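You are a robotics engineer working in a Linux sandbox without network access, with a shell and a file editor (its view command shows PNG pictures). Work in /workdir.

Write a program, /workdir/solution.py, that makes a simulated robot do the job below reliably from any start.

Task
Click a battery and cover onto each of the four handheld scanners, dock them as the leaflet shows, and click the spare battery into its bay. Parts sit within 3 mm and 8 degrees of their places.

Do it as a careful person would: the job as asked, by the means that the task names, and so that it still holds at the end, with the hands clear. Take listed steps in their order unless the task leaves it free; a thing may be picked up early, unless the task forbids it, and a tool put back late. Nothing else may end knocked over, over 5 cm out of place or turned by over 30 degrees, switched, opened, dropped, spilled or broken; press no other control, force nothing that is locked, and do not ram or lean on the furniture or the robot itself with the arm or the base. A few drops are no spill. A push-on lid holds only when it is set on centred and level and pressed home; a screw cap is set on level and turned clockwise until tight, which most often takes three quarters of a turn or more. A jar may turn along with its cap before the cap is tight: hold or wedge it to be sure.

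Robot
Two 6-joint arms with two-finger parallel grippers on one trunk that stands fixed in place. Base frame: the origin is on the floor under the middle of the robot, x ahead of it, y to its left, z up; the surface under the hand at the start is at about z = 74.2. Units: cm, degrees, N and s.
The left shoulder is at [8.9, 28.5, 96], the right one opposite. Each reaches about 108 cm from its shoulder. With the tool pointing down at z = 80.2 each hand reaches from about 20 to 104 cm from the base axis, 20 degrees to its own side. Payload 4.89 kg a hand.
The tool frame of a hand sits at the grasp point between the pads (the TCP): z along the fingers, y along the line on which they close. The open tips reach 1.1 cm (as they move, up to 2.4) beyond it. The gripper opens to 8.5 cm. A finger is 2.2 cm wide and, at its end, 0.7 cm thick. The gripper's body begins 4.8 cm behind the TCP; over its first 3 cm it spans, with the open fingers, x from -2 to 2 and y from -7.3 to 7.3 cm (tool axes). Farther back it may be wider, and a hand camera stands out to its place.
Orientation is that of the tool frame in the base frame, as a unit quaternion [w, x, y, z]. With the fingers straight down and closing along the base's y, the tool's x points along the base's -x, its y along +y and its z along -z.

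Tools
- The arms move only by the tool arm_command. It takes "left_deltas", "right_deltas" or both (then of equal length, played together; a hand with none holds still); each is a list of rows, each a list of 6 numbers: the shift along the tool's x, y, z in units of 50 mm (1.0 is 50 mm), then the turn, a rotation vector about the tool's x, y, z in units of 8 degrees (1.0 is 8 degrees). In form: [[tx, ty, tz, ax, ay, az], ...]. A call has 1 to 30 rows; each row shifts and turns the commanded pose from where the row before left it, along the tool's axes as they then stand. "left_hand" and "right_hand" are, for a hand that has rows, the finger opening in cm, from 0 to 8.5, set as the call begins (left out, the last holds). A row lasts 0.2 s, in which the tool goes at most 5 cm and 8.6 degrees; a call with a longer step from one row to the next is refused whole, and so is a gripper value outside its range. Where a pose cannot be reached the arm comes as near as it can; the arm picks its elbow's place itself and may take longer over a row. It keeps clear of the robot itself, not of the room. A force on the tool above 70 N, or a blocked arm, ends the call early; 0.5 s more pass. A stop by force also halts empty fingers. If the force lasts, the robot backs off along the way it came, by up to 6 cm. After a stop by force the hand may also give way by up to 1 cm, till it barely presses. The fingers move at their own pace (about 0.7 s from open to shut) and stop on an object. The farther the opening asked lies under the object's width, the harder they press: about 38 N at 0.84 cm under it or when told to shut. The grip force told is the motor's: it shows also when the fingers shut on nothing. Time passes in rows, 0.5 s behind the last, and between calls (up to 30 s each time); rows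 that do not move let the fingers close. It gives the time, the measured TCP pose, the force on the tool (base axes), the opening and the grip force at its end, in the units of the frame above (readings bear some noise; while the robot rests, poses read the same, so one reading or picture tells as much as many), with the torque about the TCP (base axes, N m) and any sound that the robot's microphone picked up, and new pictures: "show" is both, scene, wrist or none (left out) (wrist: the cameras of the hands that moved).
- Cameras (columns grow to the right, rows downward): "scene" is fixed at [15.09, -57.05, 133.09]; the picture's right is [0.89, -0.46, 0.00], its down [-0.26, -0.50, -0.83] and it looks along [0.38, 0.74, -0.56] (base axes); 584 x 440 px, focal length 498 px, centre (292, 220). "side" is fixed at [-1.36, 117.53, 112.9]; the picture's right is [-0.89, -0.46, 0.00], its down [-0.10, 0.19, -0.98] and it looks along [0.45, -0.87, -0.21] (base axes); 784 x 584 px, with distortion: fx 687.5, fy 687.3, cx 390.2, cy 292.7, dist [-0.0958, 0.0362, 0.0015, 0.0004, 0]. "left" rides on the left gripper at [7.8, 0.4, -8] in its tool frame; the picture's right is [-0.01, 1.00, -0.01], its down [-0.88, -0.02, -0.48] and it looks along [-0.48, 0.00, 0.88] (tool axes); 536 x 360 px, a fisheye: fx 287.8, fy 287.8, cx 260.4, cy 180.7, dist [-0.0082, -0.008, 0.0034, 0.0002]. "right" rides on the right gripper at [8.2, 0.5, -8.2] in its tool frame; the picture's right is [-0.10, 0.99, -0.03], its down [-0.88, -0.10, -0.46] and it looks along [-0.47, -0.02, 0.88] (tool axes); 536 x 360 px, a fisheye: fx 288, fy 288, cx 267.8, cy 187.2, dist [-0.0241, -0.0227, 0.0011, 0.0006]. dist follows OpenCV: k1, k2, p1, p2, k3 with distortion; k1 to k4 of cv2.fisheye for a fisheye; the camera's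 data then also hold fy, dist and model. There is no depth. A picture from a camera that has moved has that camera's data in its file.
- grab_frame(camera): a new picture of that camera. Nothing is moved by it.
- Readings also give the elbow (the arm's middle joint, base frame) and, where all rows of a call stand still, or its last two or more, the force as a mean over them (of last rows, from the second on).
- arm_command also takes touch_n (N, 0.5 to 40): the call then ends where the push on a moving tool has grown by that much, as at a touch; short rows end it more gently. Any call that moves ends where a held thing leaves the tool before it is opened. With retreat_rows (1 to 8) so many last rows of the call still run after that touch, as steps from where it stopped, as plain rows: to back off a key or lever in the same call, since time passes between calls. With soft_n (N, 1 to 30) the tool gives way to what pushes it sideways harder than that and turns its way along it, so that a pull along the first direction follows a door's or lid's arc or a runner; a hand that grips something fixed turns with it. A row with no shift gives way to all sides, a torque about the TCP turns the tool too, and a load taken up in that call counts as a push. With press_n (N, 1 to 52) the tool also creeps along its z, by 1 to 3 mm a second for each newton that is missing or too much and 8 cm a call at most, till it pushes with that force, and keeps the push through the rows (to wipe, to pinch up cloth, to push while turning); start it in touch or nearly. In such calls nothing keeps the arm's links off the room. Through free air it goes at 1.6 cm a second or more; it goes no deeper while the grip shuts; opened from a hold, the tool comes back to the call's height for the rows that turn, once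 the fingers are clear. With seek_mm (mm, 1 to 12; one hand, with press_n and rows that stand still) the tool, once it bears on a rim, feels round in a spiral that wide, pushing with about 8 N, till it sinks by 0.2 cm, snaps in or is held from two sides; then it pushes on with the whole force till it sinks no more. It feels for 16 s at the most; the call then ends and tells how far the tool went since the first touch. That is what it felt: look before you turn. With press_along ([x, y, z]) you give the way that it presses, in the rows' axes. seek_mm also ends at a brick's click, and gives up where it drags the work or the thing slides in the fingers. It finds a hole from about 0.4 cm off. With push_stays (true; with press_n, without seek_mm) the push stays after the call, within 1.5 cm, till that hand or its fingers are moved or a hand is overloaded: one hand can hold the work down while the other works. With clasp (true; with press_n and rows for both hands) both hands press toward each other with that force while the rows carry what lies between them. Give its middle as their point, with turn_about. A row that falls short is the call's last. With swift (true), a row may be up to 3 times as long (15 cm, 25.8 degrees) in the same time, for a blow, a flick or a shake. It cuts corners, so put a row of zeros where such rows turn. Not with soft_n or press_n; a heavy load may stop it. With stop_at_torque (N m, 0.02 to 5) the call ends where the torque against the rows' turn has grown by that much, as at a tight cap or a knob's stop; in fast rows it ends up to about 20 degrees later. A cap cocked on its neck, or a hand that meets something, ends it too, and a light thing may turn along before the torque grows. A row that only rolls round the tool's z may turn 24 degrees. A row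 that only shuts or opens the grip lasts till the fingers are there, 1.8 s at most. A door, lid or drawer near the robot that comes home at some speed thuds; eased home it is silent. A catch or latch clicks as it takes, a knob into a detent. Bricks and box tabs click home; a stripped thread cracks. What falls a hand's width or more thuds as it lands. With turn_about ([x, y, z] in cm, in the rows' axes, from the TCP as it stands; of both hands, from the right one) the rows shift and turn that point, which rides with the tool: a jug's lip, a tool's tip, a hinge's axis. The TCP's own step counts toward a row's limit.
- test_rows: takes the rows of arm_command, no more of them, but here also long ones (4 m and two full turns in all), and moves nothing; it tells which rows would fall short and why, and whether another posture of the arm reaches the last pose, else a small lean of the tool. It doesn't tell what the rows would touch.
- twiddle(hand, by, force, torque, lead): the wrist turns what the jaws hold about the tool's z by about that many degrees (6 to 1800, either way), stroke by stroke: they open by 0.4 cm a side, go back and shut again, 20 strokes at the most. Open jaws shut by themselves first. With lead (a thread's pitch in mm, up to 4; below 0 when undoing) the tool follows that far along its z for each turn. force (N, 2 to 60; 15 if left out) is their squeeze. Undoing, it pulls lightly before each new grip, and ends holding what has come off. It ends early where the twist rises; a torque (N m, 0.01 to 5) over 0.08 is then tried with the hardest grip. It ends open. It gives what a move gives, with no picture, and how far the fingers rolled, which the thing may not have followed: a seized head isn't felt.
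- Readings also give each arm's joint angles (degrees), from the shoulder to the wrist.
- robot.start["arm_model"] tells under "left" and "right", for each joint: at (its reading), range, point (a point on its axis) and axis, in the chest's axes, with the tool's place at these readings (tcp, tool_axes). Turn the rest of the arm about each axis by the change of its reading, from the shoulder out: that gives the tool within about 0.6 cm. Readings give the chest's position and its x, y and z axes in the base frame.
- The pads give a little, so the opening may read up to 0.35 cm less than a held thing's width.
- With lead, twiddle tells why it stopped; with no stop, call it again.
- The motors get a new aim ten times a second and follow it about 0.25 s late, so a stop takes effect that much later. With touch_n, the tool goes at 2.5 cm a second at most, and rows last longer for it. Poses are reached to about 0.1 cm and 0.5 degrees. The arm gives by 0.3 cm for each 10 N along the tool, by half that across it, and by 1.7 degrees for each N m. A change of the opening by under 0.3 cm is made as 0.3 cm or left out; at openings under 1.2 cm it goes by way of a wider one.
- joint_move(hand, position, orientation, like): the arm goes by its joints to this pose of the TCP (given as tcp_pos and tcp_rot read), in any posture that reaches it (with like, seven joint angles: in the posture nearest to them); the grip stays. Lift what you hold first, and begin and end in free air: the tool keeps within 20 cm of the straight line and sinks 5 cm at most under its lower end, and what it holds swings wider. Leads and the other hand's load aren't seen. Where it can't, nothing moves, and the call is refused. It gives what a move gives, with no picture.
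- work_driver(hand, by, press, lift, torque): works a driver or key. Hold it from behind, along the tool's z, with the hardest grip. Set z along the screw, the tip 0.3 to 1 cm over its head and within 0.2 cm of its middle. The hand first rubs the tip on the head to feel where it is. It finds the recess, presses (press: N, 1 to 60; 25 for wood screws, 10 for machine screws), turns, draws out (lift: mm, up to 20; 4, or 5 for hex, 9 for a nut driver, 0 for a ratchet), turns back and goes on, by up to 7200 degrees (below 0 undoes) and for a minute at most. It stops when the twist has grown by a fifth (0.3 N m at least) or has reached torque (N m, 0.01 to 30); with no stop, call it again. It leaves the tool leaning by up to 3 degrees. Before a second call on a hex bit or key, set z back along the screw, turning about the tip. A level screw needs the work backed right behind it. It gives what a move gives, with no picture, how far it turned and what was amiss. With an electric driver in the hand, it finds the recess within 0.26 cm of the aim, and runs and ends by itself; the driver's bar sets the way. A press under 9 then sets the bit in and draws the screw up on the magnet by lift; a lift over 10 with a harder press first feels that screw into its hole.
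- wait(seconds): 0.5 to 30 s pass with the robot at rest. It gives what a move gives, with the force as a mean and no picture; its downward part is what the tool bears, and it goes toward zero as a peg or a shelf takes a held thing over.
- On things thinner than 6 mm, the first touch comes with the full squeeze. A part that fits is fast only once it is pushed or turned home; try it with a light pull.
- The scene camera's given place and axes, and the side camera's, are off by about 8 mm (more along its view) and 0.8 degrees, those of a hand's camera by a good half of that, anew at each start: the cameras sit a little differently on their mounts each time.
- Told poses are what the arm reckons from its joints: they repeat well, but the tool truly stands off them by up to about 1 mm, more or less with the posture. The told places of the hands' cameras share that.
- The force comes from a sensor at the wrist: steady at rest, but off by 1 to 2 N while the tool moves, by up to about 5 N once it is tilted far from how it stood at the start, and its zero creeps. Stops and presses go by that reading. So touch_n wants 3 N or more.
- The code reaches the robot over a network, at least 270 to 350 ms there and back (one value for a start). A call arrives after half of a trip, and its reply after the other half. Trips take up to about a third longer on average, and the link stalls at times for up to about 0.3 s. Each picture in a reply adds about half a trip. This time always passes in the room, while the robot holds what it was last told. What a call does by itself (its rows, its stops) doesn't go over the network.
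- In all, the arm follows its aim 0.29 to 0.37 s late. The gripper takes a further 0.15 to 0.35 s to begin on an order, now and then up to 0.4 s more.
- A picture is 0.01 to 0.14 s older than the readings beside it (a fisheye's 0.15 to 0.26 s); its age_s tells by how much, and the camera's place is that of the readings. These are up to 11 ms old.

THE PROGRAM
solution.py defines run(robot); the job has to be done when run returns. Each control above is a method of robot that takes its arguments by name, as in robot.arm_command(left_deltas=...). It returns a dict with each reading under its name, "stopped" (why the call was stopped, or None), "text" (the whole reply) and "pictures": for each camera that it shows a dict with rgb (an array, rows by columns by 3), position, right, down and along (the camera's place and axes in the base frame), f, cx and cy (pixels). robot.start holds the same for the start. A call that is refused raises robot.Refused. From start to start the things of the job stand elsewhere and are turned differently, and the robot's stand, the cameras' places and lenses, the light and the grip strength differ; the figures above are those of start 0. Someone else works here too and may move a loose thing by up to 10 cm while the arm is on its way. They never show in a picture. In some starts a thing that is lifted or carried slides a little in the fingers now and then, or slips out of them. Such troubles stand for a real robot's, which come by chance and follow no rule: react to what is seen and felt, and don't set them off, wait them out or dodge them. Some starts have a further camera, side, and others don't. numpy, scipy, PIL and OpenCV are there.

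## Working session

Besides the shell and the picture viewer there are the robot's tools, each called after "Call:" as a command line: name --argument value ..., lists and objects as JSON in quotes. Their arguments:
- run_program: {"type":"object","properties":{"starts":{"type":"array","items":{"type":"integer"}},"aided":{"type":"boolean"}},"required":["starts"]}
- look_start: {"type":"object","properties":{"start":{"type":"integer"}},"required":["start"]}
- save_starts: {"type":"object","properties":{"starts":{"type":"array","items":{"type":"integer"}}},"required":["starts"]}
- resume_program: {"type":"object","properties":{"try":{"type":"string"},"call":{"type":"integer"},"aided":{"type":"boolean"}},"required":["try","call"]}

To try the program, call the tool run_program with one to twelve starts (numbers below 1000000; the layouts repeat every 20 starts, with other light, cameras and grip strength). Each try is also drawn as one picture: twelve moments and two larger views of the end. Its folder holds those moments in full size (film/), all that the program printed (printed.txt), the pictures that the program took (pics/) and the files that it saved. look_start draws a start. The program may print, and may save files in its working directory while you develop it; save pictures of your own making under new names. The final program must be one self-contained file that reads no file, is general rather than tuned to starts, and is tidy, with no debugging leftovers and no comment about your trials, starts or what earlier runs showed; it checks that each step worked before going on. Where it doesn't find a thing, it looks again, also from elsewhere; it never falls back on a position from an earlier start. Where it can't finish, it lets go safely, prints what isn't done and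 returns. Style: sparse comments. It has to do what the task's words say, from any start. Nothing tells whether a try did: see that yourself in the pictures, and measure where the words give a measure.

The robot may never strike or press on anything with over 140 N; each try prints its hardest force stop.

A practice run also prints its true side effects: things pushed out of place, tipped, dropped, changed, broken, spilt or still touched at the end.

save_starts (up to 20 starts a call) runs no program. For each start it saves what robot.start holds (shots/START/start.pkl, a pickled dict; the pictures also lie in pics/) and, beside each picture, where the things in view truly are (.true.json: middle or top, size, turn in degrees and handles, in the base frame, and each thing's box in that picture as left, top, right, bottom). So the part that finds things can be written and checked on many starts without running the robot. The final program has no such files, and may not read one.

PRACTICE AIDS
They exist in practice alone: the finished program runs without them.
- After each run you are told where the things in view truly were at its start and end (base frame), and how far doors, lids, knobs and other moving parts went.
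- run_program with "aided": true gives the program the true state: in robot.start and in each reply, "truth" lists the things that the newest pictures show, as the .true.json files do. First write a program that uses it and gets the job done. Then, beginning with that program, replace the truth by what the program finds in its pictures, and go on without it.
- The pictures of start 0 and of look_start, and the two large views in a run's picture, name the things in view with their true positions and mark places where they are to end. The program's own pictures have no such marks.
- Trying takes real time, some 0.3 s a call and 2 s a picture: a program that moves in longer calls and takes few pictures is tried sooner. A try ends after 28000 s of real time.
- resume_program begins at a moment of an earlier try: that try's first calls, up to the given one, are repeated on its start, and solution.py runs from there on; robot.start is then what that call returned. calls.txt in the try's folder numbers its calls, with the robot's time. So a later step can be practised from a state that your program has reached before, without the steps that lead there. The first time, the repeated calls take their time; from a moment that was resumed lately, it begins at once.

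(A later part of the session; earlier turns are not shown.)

Call:
run_program --starts '[31401,31423,31446,31468,31489,31512,31534,31555,31577,31598]'

```text
start 31401: the program ran to its end; ended at 1015 s after 375 calls; force stops 0; side effects: none; picture: runs/052_start31401/film.png
truly, at the start (base frame, cm): charging dock middle [77.1, -7.5, 76.2], turned -102.0 degrees; handheld scanner middle [87.7, -12.6, 75.2], turned -20.0 degrees; handheld scanner middle [58.4, -1.1, 75.2], turned -105.0 degrees; handheld scanner middle [57.2, -12.3, 75.2], turned -103.0 degrees; handheld scanner middle [56.9, -21.2, 75.2], turned -105.0 degrees; scanner battery middle [66.9, 10.8, 74.7], turned -164.0 degrees; scanner battery middle [58.3, 8.7, 74.7], turned 119.0 degrees; scanner battery middle [79.2, 16.9, 74.7], turned -60.0 degrees; scanner battery middle [100.8, 19.7, 74.7], turned 129.0 degrees; scanner battery middle [80.3, -34.6, 74.7], turned -109.0 degrees; battery cover middle [48.0, -34.7, 74.9], turned 9.0 degrees; battery cover middle [58.1, -32.1, 74.9], turned -27.0 degrees; battery cover middle [69.7, -34.8, 74.9], turned 118.0 degrees; battery cover middle [61.6, 19.7, 74.9], turned -133.0 degrees; small parcel middle [55.2, -48.2, 78.1], turned -97.0 degrees; small parcel middle [54.4, -56.2, 78.7], turned -96.0 degrees
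truly, at the end (base frame, cm): charging dock middle [77.0, -7.4, 76.2], turned -103.0 degrees; handheld scanner middle [79.6, -12.5, 82.9], turned 77.0 degrees; handheld scanner middle [77.7, -21.0, 82.9], turned 77.0 degrees; handheld scanner middle [83.4, 4.7, 82.9], turned 77.0 degrees; handheld scanner middle [81.5, -3.9, 82.9], turned 77.0 degrees; scanner battery middle [74.2, -6.8, 76.2], turned -102.0 degrees; scanner battery middle [79.0, -21.3, 83.5], turned 77.0 degrees; scanner battery middle [84.7, 4.4, 83.5], turned -103.0 degrees; scanner battery middle [82.8, -4.2, 83.5], turned -103.0 degrees; scanner battery middle [80.9, -12.8, 83.5], turned -103.0 degrees; battery cover middle [84.9, 4.4, 83.5], turned 77.0 degrees; battery cover middle [83.0, -4.2, 83.5], turned -103.0 degrees; battery cover middle [81.1, -12.8, 83.5], turned 77.0 degrees; battery cover middle [79.2, -21.3, 83.5], turned -103.0 degrees; small parcel middle [54.4, -56.2, 78.7], turned -96.0 degrees; small parcel middle [55.2, -48.2, 78.1], turned -97.0 degrees
the left hand missed the cover
done

start 31423: the program ran to its end; ended at 771 s after 284 calls; force stops 0; side effects: none; picture: runs/052_start31423/film.png
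truly, at the start (base frame, cm): charging dock middle [75.6, 14.0, 75.6], turned -78.0 degrees; handheld scanner middle [52.4, 27.7, 74.6], turned -86.0 degrees; handheld scanner middle [57.9, 15.1, 74.6], turned -80.0 degrees; handheld scanner middle [57.1, 5.7, 74.6], turned -76.0 degrees; handheld scanner middle [62.5, -2.8, 74.6], turned -76.0 degrees; scanner battery middle [58.2, 41.3, 74.2], turned 26.0 degrees; scanner battery middle [68.9, 40.5, 74.2], turned 77.0 degrees; scanner battery middle [56.3, -13.1, 74.2], turned -170.0 degrees; scanner battery middle [45.9, 40.6, 74.2], turned -173.0 degrees; scanner battery middle [84.8, 26.7, 74.2], turned -168.0 degrees; battery cover middle [71.0, -10.5, 74.3], turned -43.0 degrees; battery cover middle [68.9, 49.0, 74.3], turned -132.0 degrees; battery cover middle [95.8, -16.5, 74.3], turned -161.0 degrees; battery cover middle [88.5, -7.8, 74.3], turned 3.0 degrees; orange plug middle [50.8, 51.9, 74.1], turned -16.0 degrees; small parcel middle [68.1, -31.7, 77.5], turned -79.0 degrees
truly, at the end (base frame, cm): charging dock middle [75.6, 14.0, 75.6], turned -78.0 degrees; handheld scanner middle [81.9, 1.8, 82.3], turned 102.0 degrees; handheld scanner middle [80.0, 10.4, 82.3], turned 102.0 degrees; handheld scanner middle [78.2, 19.0, 82.3], turned 103.0 degrees; handheld scanner middle [76.3, 27.7, 82.3], turned 102.0 degrees; scanner battery middle [72.7, 13.4, 75.6], turned 102.0 degrees; scanner battery middle [81.3, 10.7, 82.9], turned -78.0 degrees; scanner battery middle [77.6, 27.9, 82.9], turned -78.0 degrees; scanner battery middle [83.2, 2.1, 82.9], turned -78.0 degrees; scanner battery middle [79.5, 19.3, 82.9], turned -77.0 degrees; battery cover middle [77.8, 28.0, 82.9], turned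 -78.0 degrees; battery cover middle [83.4, 2.1, 82.9], turned -78.0 degrees; battery cover middle [79.7, 19.4, 82.9], turned -77.0 degrees; battery cover middle [81.5, 10.7, 82.9], turned 102.0 degrees; orange plug middle [45.3, 58.0, 74.1], turned -111.0 degrees; orange plug middle [39.6, 62.7, 74.1], turned 13.0 degrees
done

start 31446: the program ran to its end; ended at 823 s after 318 calls; force stops 0; side effects: none; picture: runs/052_start31446/film.png
truly, at the start (base frame, cm): charging dock middle [63.6, 0.0, 75.2], turned -89.0 degrees; handheld scanner middle [45.6, 15.5, 74.2], turned -98.0 degrees; handheld scanner middle [46.8, 6.1, 74.2], turned -80.0 degrees; handheld scanner middle [47.9, -2.7, 74.2], turned -89.0 degrees; handheld scanner middle [47.3, -14.4, 74.2], turned -79.0 degrees; scanner battery middle [44.1, 23.5, 73.7], turned -2.0 degrees; scanner battery middle [78.0, -26.6, 73.7], turned 96.0 degrees; scanner battery middle [44.2, 31.2, 73.7], turned 119.0 degrees; scanner battery middle [75.0, 16.5, 73.7], turned -107.0 degrees; scanner battery middle [54.4, -21.8, 73.7], turned -164.0 degrees; battery cover middle [41.0, -25.9, 73.9], turned -149.0 degrees; battery cover middle [64.3, -28.6, 73.9], turned -49.0 degrees; battery cover middle [56.4, 29.5, 73.9], turned -136.0 degrees; battery cover middle [68.9, 29.9, 73.9], turned -119.0 degrees; orange lead middle [56.7, 38.5, 73.5]; small parcel middle [59.9, -43.4, 76.5], turned -89.0 degrees
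truly, at the end (base frame, cm): charging dock middle [63.6, 0.0, 75.2], turned -89.0 degrees; handheld scanner middle [67.0, 13.2, 81.9], turned 91.0 degrees; handheld scanner middle [67.3, -13.1, 81.9], turned 91.0 degrees; handheld scanner middle [67.1, 4.4, 81.9], turned 91.0 degrees; handheld scanner middle [67.2, -4.3, 81.9], turned 91.0 degrees; scanner battery middle [68.3, 13.2, 82.5], turned 91.0 degrees; scanner battery middle [60.7, 0.0, 75.2], turned 91.0 degrees; scanner battery middle [68.6, -13.1, 82.5], turned 91.0 degrees; scanner battery middle [68.5, 4.4, 82.5], turned -89.0 degrees; scanner battery middle [68.6, -4.3, 82.5], turned -89.0 degrees; battery cover middle [68.8, -4.3, 82.5], turned -89.0 degrees; battery cover middle [68.7, 4.4, 82.5], turned -89.0 degrees; battery cover middle [68.5, 13.2, 82.5], turned -89.0 degrees; battery cover middle [68.8, -13.1, 82.5], turned -89.0 degrees; small parcel middle [45.9, -49.8, 77.7], turned -89.0 degrees; small parcel middle [46.1, -57.8, 76.4], turned -89.0 degrees
the right hand missed the battery
done

start 31468: the program ran to its end; ended at 817 s after 314 calls; force stops 0; side effects: none; picture: runs/052_start31468/film.png
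truly, at the start (base frame, cm): charging dock middle [72.7, 16.1, 76.9], turned -89.0 degrees; handheld scanner middle [51.8, 30.6, 75.9], turned -67.0 degrees; handheld scanner middle [56.8, 16.5, 75.9], turned -156.0 degrees; handheld scanner middle [86.9, 9.6, 75.9], turned 180.0 degrees; handheld scanner middle [56.5, -1.2, 75.9], turned -90.0 degrees; scanner battery middle [76.1, -10.7, 75.4], turned -57.0 degrees; scanner battery middle [74.0, 43.1, 75.4], turned -57.0 degrees; scanner battery middle [65.3, 43.9, 75.4], turned -144.0 degrees; scanner battery middle [44.8, 48.9, 75.4], turned 102.0 degrees; scanner battery middle [66.6, 54.3, 75.4], turned 124.0 degrees; battery cover middle [53.9, -14.4, 75.6], turned 9.0 degrees; battery cover middle [62.0, -12.4, 75.6], turned -161.0 degrees; battery cover middle [50.0, 39.1, 75.6], turned 78.0 degrees; battery cover middle [92.7, -5.8, 75.6], turned -48.0 degrees; orange plug middle [46.0, 54.7, 75.4], turned -80.0 degrees; orange plug middle [46.3, 59.1, 75.4], turned -87.0 degrees
truly, at the end (base frame, cm): charging dock middle [72.7, 16.1, 76.9], turned -89.0 degrees; handheld scanner middle [76.3, 11.7, 83.6], turned 91.0 degrees; handheld scanner middle [76.1, 20.5, 83.6], turned 91.0 degrees; handheld scanner middle [76.5, 2.9, 83.6], turned 91.0 degrees; handheld scanner middle [76.0, 29.3, 83.6], turned 91.0 degrees; scanner battery middle [77.3, 29.4, 84.2], turned -89.0 degrees; scanner battery middle [77.8, 2.9, 84.2], turned -89.0 degrees; scanner battery middle [77.5, 20.6, 84.2], turned -89.0 degrees; scanner battery middle [77.6, 11.7, 84.2], turned -89.0 degrees; scanner battery middle [69.8, 16.0, 76.8], turned 91.0 degrees; battery cover middle [77.5, 29.4, 84.2], turned 91.0 degrees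; battery cover middle [78.0, 2.9, 84.2], turned -89.0 degrees; battery cover middle [77.8, 11.7, 84.2], turned 91.0 degrees; battery cover middle [77.7, 20.6, 84.2], turned -89.0 degrees; orange plug middle [46.0, 54.7, 75.4], turned -80.0 degrees; orange plug middle [46.3, 59.1, 75.4], turned -87.0 degrees
done

start 31489: the program ran to its end; ended at 1024 s after 383 calls; force stops 0; side effects: none; picture: runs/052_start31489/film.png
truly, at the start (base frame, cm): charging dock middle [70.7, 11.3, 75.4], turned 86.0 degrees; handheld scanner middle [68.4, 35.1, 74.4], turned -83.0 degrees; handheld scanner middle [51.9, 13.6, 74.4], turned -88.0 degrees; handheld scanner middle [51.8, 2.7, 74.4], turned 102.0 degrees; handheld scanner middle [53.6, -8.8, 74.4], turned -97.0 degrees; scanner battery middle [42.6, 36.8, 74.0], turned -5.0 degrees; scanner battery middle [52.7, 36.9, 74.0], turned 32.0 degrees; scanner battery middle [83.6, 2.1, 74.0], turned 170.0 degrees; scanner battery middle [88.8, 43.4, 74.0], turned -18.0 degrees; scanner battery middle [65.6, 43.9, 74.0], turned -107.0 degrees; battery cover middle [51.1, -21.6, 74.2], turned 38.0 degrees; battery cover middle [60.2, -20.3, 74.2], turned -33.0 degrees; battery cover middle [70.3, -17.7, 74.2], turned 107.0 degrees; battery cover middle [81.6, -15.1, 74.2], turned 101.0 degrees; orange plug middle [43.3, 41.7, 73.9], turned -97.0 degrees; orange lead middle [56.1, 46.6, 73.7]
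truly, at the end (base frame, cm): charging dock middle [70.7, 11.3, 75.4], turned 86.0 degrees; handheld scanner middle [67.5, 15.9, 82.1], turned -94.0 degrees; handheld scanner middle [66.9, 7.1, 82.1], turned -94.0 degrees; handheld scanner middle [66.3, -1.7, 82.1], turned -94.0 degrees; handheld scanner middle [68.1, 24.8, 82.1], turned -94.0 degrees; scanner battery middle [73.6, 11.1, 75.4], turned 87.0 degrees; scanner battery middle [65.5, 7.2, 82.7], turned -94.0 degrees; scanner battery middle [66.7, 24.9, 82.7], turned -94.0 degrees; scanner battery middle [64.9, -1.6, 82.7], turned 86.0 degrees; scanner battery middle [66.1, 16.0, 82.7], turned 86.0 degrees; battery cover middle [66.5, 24.9, 82.7], turned -94.0 degrees; battery cover middle [64.7, -1.6, 82.7], turned -94.0 degrees; battery cover middle [65.9, 16.0, 82.7], turned -94.0 degrees; battery cover middle [65.3, 7.2, 82.7], turned -94.0 degrees; orange plug middle [44.6, 53.2, 73.9], turned -54.0 degrees; orange plug middle [40.9, 61.7, 73.9], turned 9.0 degrees
done

start 31512: the program ran to its end; ended at 834 s after 303 calls; force stops 0; side effects: none; picture: runs/052_start31512/film.png
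truly, at the start (base frame, cm): charging dock middle [76.1, 9.2, 75.9], turned -67.0 degrees; handheld scanner middle [55.2, 36.2, 74.9], turned -62.0 degrees; handheld scanner middle [59.5, 8.4, 74.9], turned -59.0 degrees; handheld scanner middle [61.2, -2.8, 74.9], turned -67.0 degrees; handheld scanner middle [62.6, -14.2, 74.9], turned 111.0 degrees; scanner battery middle [51.1, 14.5, 74.5], turned -114.0 degrees; scanner battery middle [86.7, 19.1, 74.5], turned 135.0 degrees; scanner battery middle [64.3, 30.4, 74.5], turned 28.0 degrees; scanner battery middle [58.4, 17.8, 74.5], turned -130.0 degrees; scanner battery middle [80.5, -20.0, 74.5], turned 70.0 degrees; battery cover middle [61.2, -26.7, 74.7], turned 153.0 degrees; battery cover middle [71.9, -24.0, 74.7], turned 59.0 degrees; battery cover middle [75.8, 34.8, 74.7], turned 58.0 degrees; battery cover middle [88.9, -17.2, 74.7], turned -73.0 degrees; orange plug middle [76.7, 48.8, 74.4], turned -77.0 degrees; orange lead middle [62.6, 45.6, 74.2]
truly, at the end (base frame, cm): charging dock middle [76.1, 9.2, 75.9], turned -67.0 degrees; handheld scanner middle [81.1, 6.4, 82.6], turned 113.0 degrees; handheld scanner middle [84.4, -1.6, 82.6], turned 113.0 degrees; handheld scanner middle [77.7, 14.5, 82.6], turned 113.0 degrees; handheld scanner middle [74.3, 22.8, 82.6], turned 113.0 degrees; scanner battery middle [85.7, -1.0, 83.2], turned -67.0 degrees; scanner battery middle [79.0, 15.1, 83.2], turned 113.0 degrees; scanner battery middle [82.4, 7.0, 83.2], turned 113.0 degrees; scanner battery middle [73.4, 8.1, 75.9], turned -67.0 degrees; scanner battery middle [75.6, 23.3, 83.2], turned -67.0 degrees; battery cover middle [75.7, 23.4, 83.2], turned -67.0 degrees; battery cover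 middle [79.2, 15.1, 83.2], turned -67.0 degrees; battery cover middle [82.5, 7.0, 83.2], turned 113.0 degrees; battery cover middle [85.9, -1.0, 83.2], turned 113.0 degrees; orange plug middle [41.3, 55.2, 74.4], turned 13.0 degrees; orange plug middle [44.8, 56.0, 74.4], turned 13.0 degrees
the scanner slipped out of the right hand
done

start 31534: the program ran to its end; ended at 945 s after 350 calls; force stops 0; side effects: none; picture: runs/052_start31534/film.png
truly, at the start (base frame, cm): charging dock middle [65.6, -11.5, 75.6], turned -89.0 degrees; handheld scanner middle [43.3, 11.1, 74.6], turned -11.0 degrees; handheld scanner middle [47.5, -5.0, 74.6], turned -97.0 degrees; handheld scanner middle [46.1, -13.0, 74.6], turned -100.0 degrees; handheld scanner middle [43.7, -26.7, 74.6], turned -103.0 degrees; scanner battery middle [39.8, -36.8, 74.1], turned 64.0 degrees; scanner battery middle [60.8, 13.7, 74.1], turned 34.0 degrees; scanner battery middle [56.4, 25.1, 74.1], turned -145.0 degrees; scanner battery middle [64.4, 23.9, 74.1], turned -64.0 degrees; scanner battery middle [75.1, 17.6, 74.1], turned -39.0 degrees; battery cover middle [45.7, 23.7, 74.3], turned 66.0 degrees; battery cover middle [56.3, -34.6, 74.3], turned -11.0 degrees; battery cover middle [75.7, -43.5, 74.3], turned 35.0 degrees; battery cover middle [62.6, -41.5, 74.3], turned 180.0 degrees; orange plug middle [49.3, 31.1, 74.1], turned -98.0 degrees; orange lead middle [63.7, 29.1, 73.9]
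truly, at the end (base frame, cm): charging dock middle [65.6, -11.5, 75.6], turned -89.0 degrees; handheld scanner middle [69.4, -24.6, 82.3], turned 91.0 degrees; handheld scanner middle [69.1, 1.7, 82.3], turned 91.0 degrees; handheld scanner middle [69.2, -7.1, 82.3], turned 91.0 degrees; handheld scanner middle [69.3, -15.8, 82.3], turned 91.0 degrees; scanner battery middle [70.7, -15.8, 82.9], turned 91.0 degrees; scanner battery middle [70.4, 1.7, 82.9], turned 91.0 degrees; scanner battery middle [62.7, -11.5, 75.6], turned 91.0 degrees; scanner battery middle [70.8, -24.5, 82.9], turned 91.0 degrees; scanner battery middle [70.6, -7.1, 82.9], turned -89.0 degrees; battery cover middle [71.0, -24.5, 82.9], turned 91.0 degrees; battery cover middle [70.9, -15.8, 82.9], turned -89.0 degrees; battery cover middle [70.6, 1.7, 82.9], turned 91.0 degrees; battery cover middle [70.8, -7.1, 82.9], turned 91.0 degrees; small parcel middle [40.5, -58.0, 78.1], turned -103.0 degrees; small parcel middle [42.3, -50.2, 77.5], turned -105.0 degrees
the battery slipped out of the left hand
done

start 31555: the program ran to its end; ended at 888 s after 342 calls; force stops 0; side effects: none; picture: runs/052_start31555/film.png
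truly, at the start (base frame, cm): charging dock middle [71.1, 18.7, 76.2], turned -86.0 degrees; handheld scanner middle [51.4, 26.8, 75.2], turned -81.0 degrees; handheld scanner middle [52.5, 17.8, 75.2], turned -74.0 degrees; handheld scanner middle [52.8, 10.3, 75.2], turned -73.0 degrees; handheld scanner middle [55.5, 2.3, 75.2], turned -76.0 degrees; scanner battery middle [61.2, -12.9, 74.7], turned -1.0 degrees; scanner battery middle [54.6, 45.8, 74.7], turned 82.0 degrees; scanner battery middle [83.1, 15.9, 74.7], turned 154.0 degrees; scanner battery middle [52.8, -11.0, 74.7], turned 11.0 degrees; scanner battery middle [71.7, -5.2, 74.7], turned 84.0 degrees; battery cover middle [87.6, 41.6, 74.9], turned 135.0 degrees; battery cover middle [50.8, 36.9, 74.9], turned 28.0 degrees; battery cover middle [64.9, 42.1, 74.9], turned -127.0 degrees; battery cover middle [85.5, -11.4, 74.9], turned 85.0 degrees; orange plug middle [44.3, 55.6, 74.7], turned -77.0 degrees; orange lead middle [58.6, 57.2, 74.4]
truly, at the end (base frame, cm): charging dock middle [71.1, 18.7, 76.2], turned -86.0 degrees; handheld scanner middle [75.5, 5.8, 82.9], turned 94.0 degrees; handheld scanner middle [73.8, 32.1, 82.9], turned 94.0 degrees; handheld scanner middle [75.0, 14.5, 82.9], turned 94.0 degrees; handheld scanner middle [74.4, 23.3, 82.9], turned 94.0 degrees; scanner battery middle [68.2, 18.5, 76.1], turned 94.0 degrees; scanner battery middle [76.9, 5.9, 83.5], turned 94.0 degrees; scanner battery middle [75.2, 32.2, 83.5], turned 94.0 degrees; scanner battery middle [75.8, 23.3, 83.5], turned 94.0 degrees; scanner battery middle [76.3, 14.6, 83.5], turned 94.0 degrees; battery cover middle [76.5, 14.6, 83.5], turned 94.0 degrees; battery cover middle [77.1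, 5.9, 83.5], turned 94.0 degrees; battery cover middle [75.4, 32.2, 83.5], turned -86.0 degrees; battery cover middle [75.9, 23.4, 83.5], turned 94.0 degrees; orange plug middle [44.3, 55.6, 74.7], turned -77.0 degrees; orange plug middle [42.9, 61.2, 74.7], turned -98.0 degrees
the right hand missed the battery
the left hand missed the scanner
done

start 31577: the program ran to its end; ended at 882 s after 328 calls; force stops 0; side effects: none; picture: runs/052_start31577/film.png
truly, at the start (base frame, cm): charging dock middle [77.1, 6.9, 75.9], turned -85.0 degrees; handheld scanner middle [57.9, 24.1, 74.9], turned 120.0 degrees; handheld scanner middle [58.4, 14.5, 74.9], turned -75.0 degrees; handheld scanner middle [58.0, 5.4, 74.9], turned -80.0 degrees; handheld scanner middle [60.8, -2.8, 74.9], turned -84.0 degrees; scanner battery middle [50.6, 36.2, 74.4], turned 70.0 degrees; scanner battery middle [80.7, -19.9, 74.4], turned -112.0 degrees; scanner battery middle [75.7, 38.2, 74.4], turned 131.0 degrees; scanner battery middle [82.2, 45.4, 74.4], turned 14.0 degrees; scanner battery middle [85.6, 36.9, 74.4], turned 134.0 degrees; battery cover middle [65.3, -16.3, 74.6], turned -37.0 degrees; battery cover middle [61.6, 37.0, 74.6], turned -30.0 degrees; battery cover middle [87.5, 10.1, 74.6], turned -169.0 degrees; battery cover middle [99.4, -17.8, 74.6], turned -141.0 degrees; small parcel middle [71.9, -29.7, 77.7], turned -96.0 degrees; small parcel middle [71.3, -37.7, 78.3], turned -95.0 degrees
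truly, at the end (base frame, cm): charging dock middle [77.1, 6.9, 75.9], turned -85.0 degrees; handheld scanner middle [81.7, -6.0, 82.6], turned 95.0 degrees; handheld scanner middle [81.0, 2.8, 82.6], turned 95.0 degrees; handheld scanner middle [79.6, 20.3, 82.6], turned 95.0 degrees; handheld scanner middle [80.3, 11.6, 82.6], turned 95.0 degrees; scanner battery middle [74.2, 6.7, 75.8], turned -85.0 degrees; scanner battery middle [82.3, 2.9, 83.2], turned 95.0 degrees; scanner battery middle [83.1, -5.9, 83.2], turned 95.0 degrees; scanner battery middle [81.0, 20.4, 83.2], turned 95.0 degrees; battery cover middle [81.8, 11.7, 83.2], turned -85.0 degrees; battery cover middle [83.3, -5.9, 83.2], turned -85.0 degrees; battery cover middle [82.5, 2.9, 83.2], turned -85.0 degrees; battery cover middle [81.1, 20.4, 83.2], turned -85.0 degrees; orange plug middle [47.4, 62.0, 74.4], turned 6.0 degrees; orange plug middle [53.2, 52.8, 74.4], turned -54.0 degrees; orange plug middle [51.0, 62.4, 74.4], turned 6.0 degrees
done

start 31598: the program ran to its end; ended at 754 s after 291 calls; force stops 0; side effects: none; picture: runs/052_start31598/film.png
truly, at the start (base frame, cm): charging dock middle [77.7, 12.9, 77.0], turned -74.0 degrees; handheld scanner middle [56.4, 29.8, 76.0], turned -91.0 degrees; handheld scanner middle [58.4, 17.5, 76.0], turned -68.0 degrees; handheld scanner middle [58.7, 9.0, 76.0], turned -78.0 degrees; handheld scanner middle [59.9, -0.2, 76.0], turned -88.0 degrees; scanner battery middle [52.2, 45.3, 75.5], turned 151.0 degrees; scanner battery middle [63.9, -13.9, 75.5], turned -176.0 degrees; scanner battery middle [63.1, 47.9, 75.5], turned 113.0 degrees; scanner battery middle [63.0, 40.5, 75.5], turned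 -47.0 degrees; scanner battery middle [72.5, -14.2, 75.5], turned -61.0 degrees; battery cover middle [55.2, -14.7, 75.7], turned 95.0 degrees; battery cover middle [79.9, 47.4, 75.7], turned 151.0 degrees; battery cover middle [75.4, 39.2, 75.7], turned -145.0 degrees; battery cover middle [94.3, -19.5, 75.7], turned -88.0 degrees; small parcel middle [61.7, -30.2, 78.8], turned -83.0 degrees; small parcel middle [63.0, -38.2, 79.4], turned -81.0 degrees
truly, at the end (base frame, cm): charging dock middle [77.7, 12.9, 77.0], turned -74.0 degrees; handheld scanner middle [84.7, 1.2, 83.7], turned 106.0 degrees; handheld scanner middle [80.0, 18.1, 83.7], turned 106.0 degrees; handheld scanner middle [82.3, 9.6, 83.7], turned 106.0 degrees; handheld scanner middle [77.6, 26.5, 83.7], turned 106.0 degrees; scanner battery middle [86.0, 1.5, 84.3], turned 106.0 degrees; scanner battery middle [78.9, 26.9, 84.3], turned -74.0 degrees; scanner battery middle [74.9, 12.1, 76.9], turned 106.0 degrees; scanner battery middle [81.3, 18.5, 84.3], turned -74.0 degrees; scanner battery middle [83.7, 10.0, 84.3], turned 106.0 degrees; battery cover middle [79.1, 27.0, 84.3], turned 106.0 degrees; battery cover middle [86.2, 1.6, 84.3], turned 106.0 degrees; battery cover middle [81.4, 18.5, 84.3], turned -74.0 degrees; battery cover middle [83.8, 10.1, 84.3], turned 106.0 degrees; orange plug middle [50.1, 54.7, 75.5], turned -119.0 degrees; orange plug middle [49.7, 50.9, 75.5], turned -82.0 degrees
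done
```

```bash
cd /workdir && md5sum solution.py tmp/final_052.py && wc -l solution.py && ls runs/052_start31577 && cat runs/052_start31577/printed.txt | tail -40 && ls runs/052_start31577/film
```

```text
70df88438bd735fdf5c83ce9e38780ec  solution.py
70df88438bd735fdf5c83ce9e38780ec  tmp/final_052.py
1924 solution.py
calls.txt
film
film.png
pics
printed.txt
solution.py
done
00_0s.png
01_30s.png
02_68s.png
03_124s.png
04_163s.png
05_208s.png
06_294s.png
07_367s.png
08_453s.png
09_566s.png
10_783s.png
11_882s.png
```

View /workdir/runs/052_start31577/film.png

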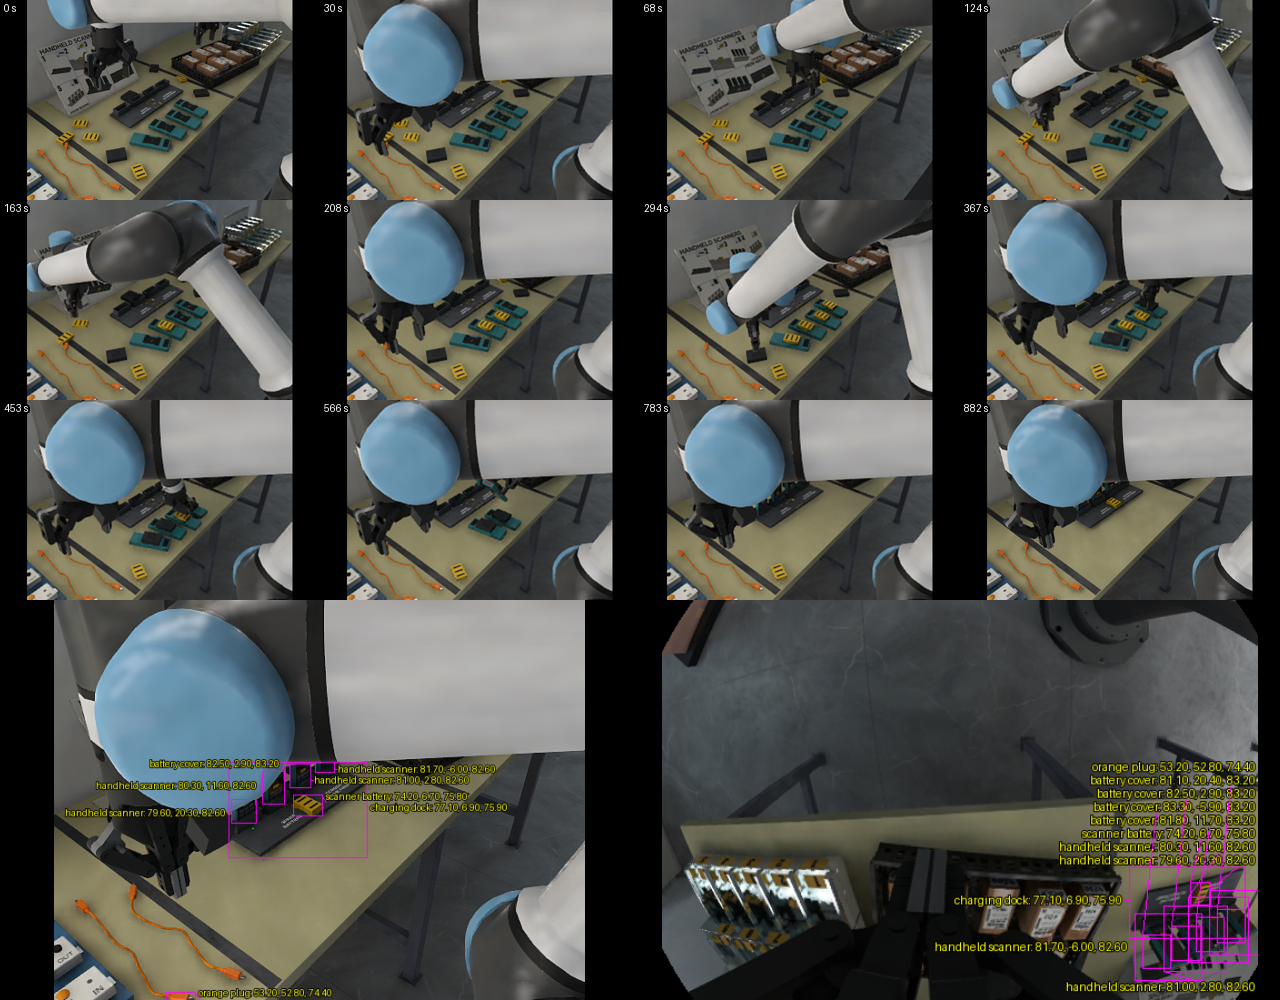

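View /workdir/runs/052_start31577/film/06_294s.png

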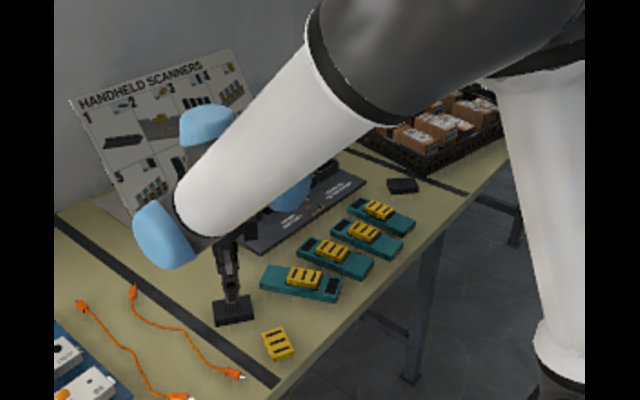

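```bash
cd /workdir && python3 -m py_compile solution.py && echo compiled; grep -nE "open\(|np\.load|pickle|imread|imwrite|\.save\(|truth|DEBUG|dbg" solution.py; echo "--- imports"; grep -nE "^(import|from) " solution.py; echo "--- prints"; grep -n "print(" solution.py; echo "--- comments"; grep -n "#" solution.py | head -60; echo "--- same as run"; for d in runs/052_*; do md5sum $d/solution.py | cut -c1-8 | tr '\n' ' '; echo -n "$d: "; tr '\n' '|' < $d/printed.txt; echo; done
```

```text
compiled
--- imports
5:import collections
6:import functools
7:import itertools
9:import cv2
10:import numpy as np
11:from scipy.optimize import linear_sum_assignment
12:from scipy.spatial.distance import cdist
13:from scipy.spatial.transform import Rotation
--- prints
1892:                print(trouble)
1902:            print(trouble)
1924:    print("not done: " + ", ".join(job.undone()) if job.undone() else "done")
--- comments
80:# ---------------------------------------------------------------- what the things look like
310:# ---------------------------------------------------------------- seeing
571:# ---------------------------------------------------------------- the bench and what is on it
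770:                    if shape is COVER:  # from near by its ribs tell it, also where sunlight makes it pale
789:        free = (*FLAT, 2) if thing is self.dock else FLAT  # over the dock's length a slight error in height shows
814:# ---------------------------------------------------------------- finding what has fallen
974:# ---------------------------------------------------------------- the arms
977:FLOOR = 5.2  # a hand that stays this far over the bench clears all that lies on it
998:            height = max(height, 0.6)  # the bay's corner walls stand under the fingertips
1145:        folded = -self.side * (normal * poses[..., :3, 2]).sum(-1)  # toward the forearm
1273:# ---------------------------------------------------------------- the job
1280:SETBACKS = (Trouble, ValueError, IndexError)  # the last two arise where a picture shows nothing of use
1308:    # getting about
1342:    # looking
1461:    # weighing the ways to do a step
1533:    # the steps
--- same as run
70df8843 runs/052_start31401: the left hand missed the cover|done|
70df8843 runs/052_start31423: done|
70df8843 runs/052_start31446: the right hand missed the battery|done|
70df8843 runs/052_start31468: done|
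70df8843 runs/052_start31489: done|
70df8843 runs/052_start31512: the scanner slipped out of the right hand|done|
70df8843 runs/052_start31534: the battery slipped out of the left hand|done|
70df8843 runs/052_start31555: the right hand missed the battery|the left hand missed the scanner|done|
70df8843 runs/052_start31577: done|
70df8843 runs/052_start31598: done|
```

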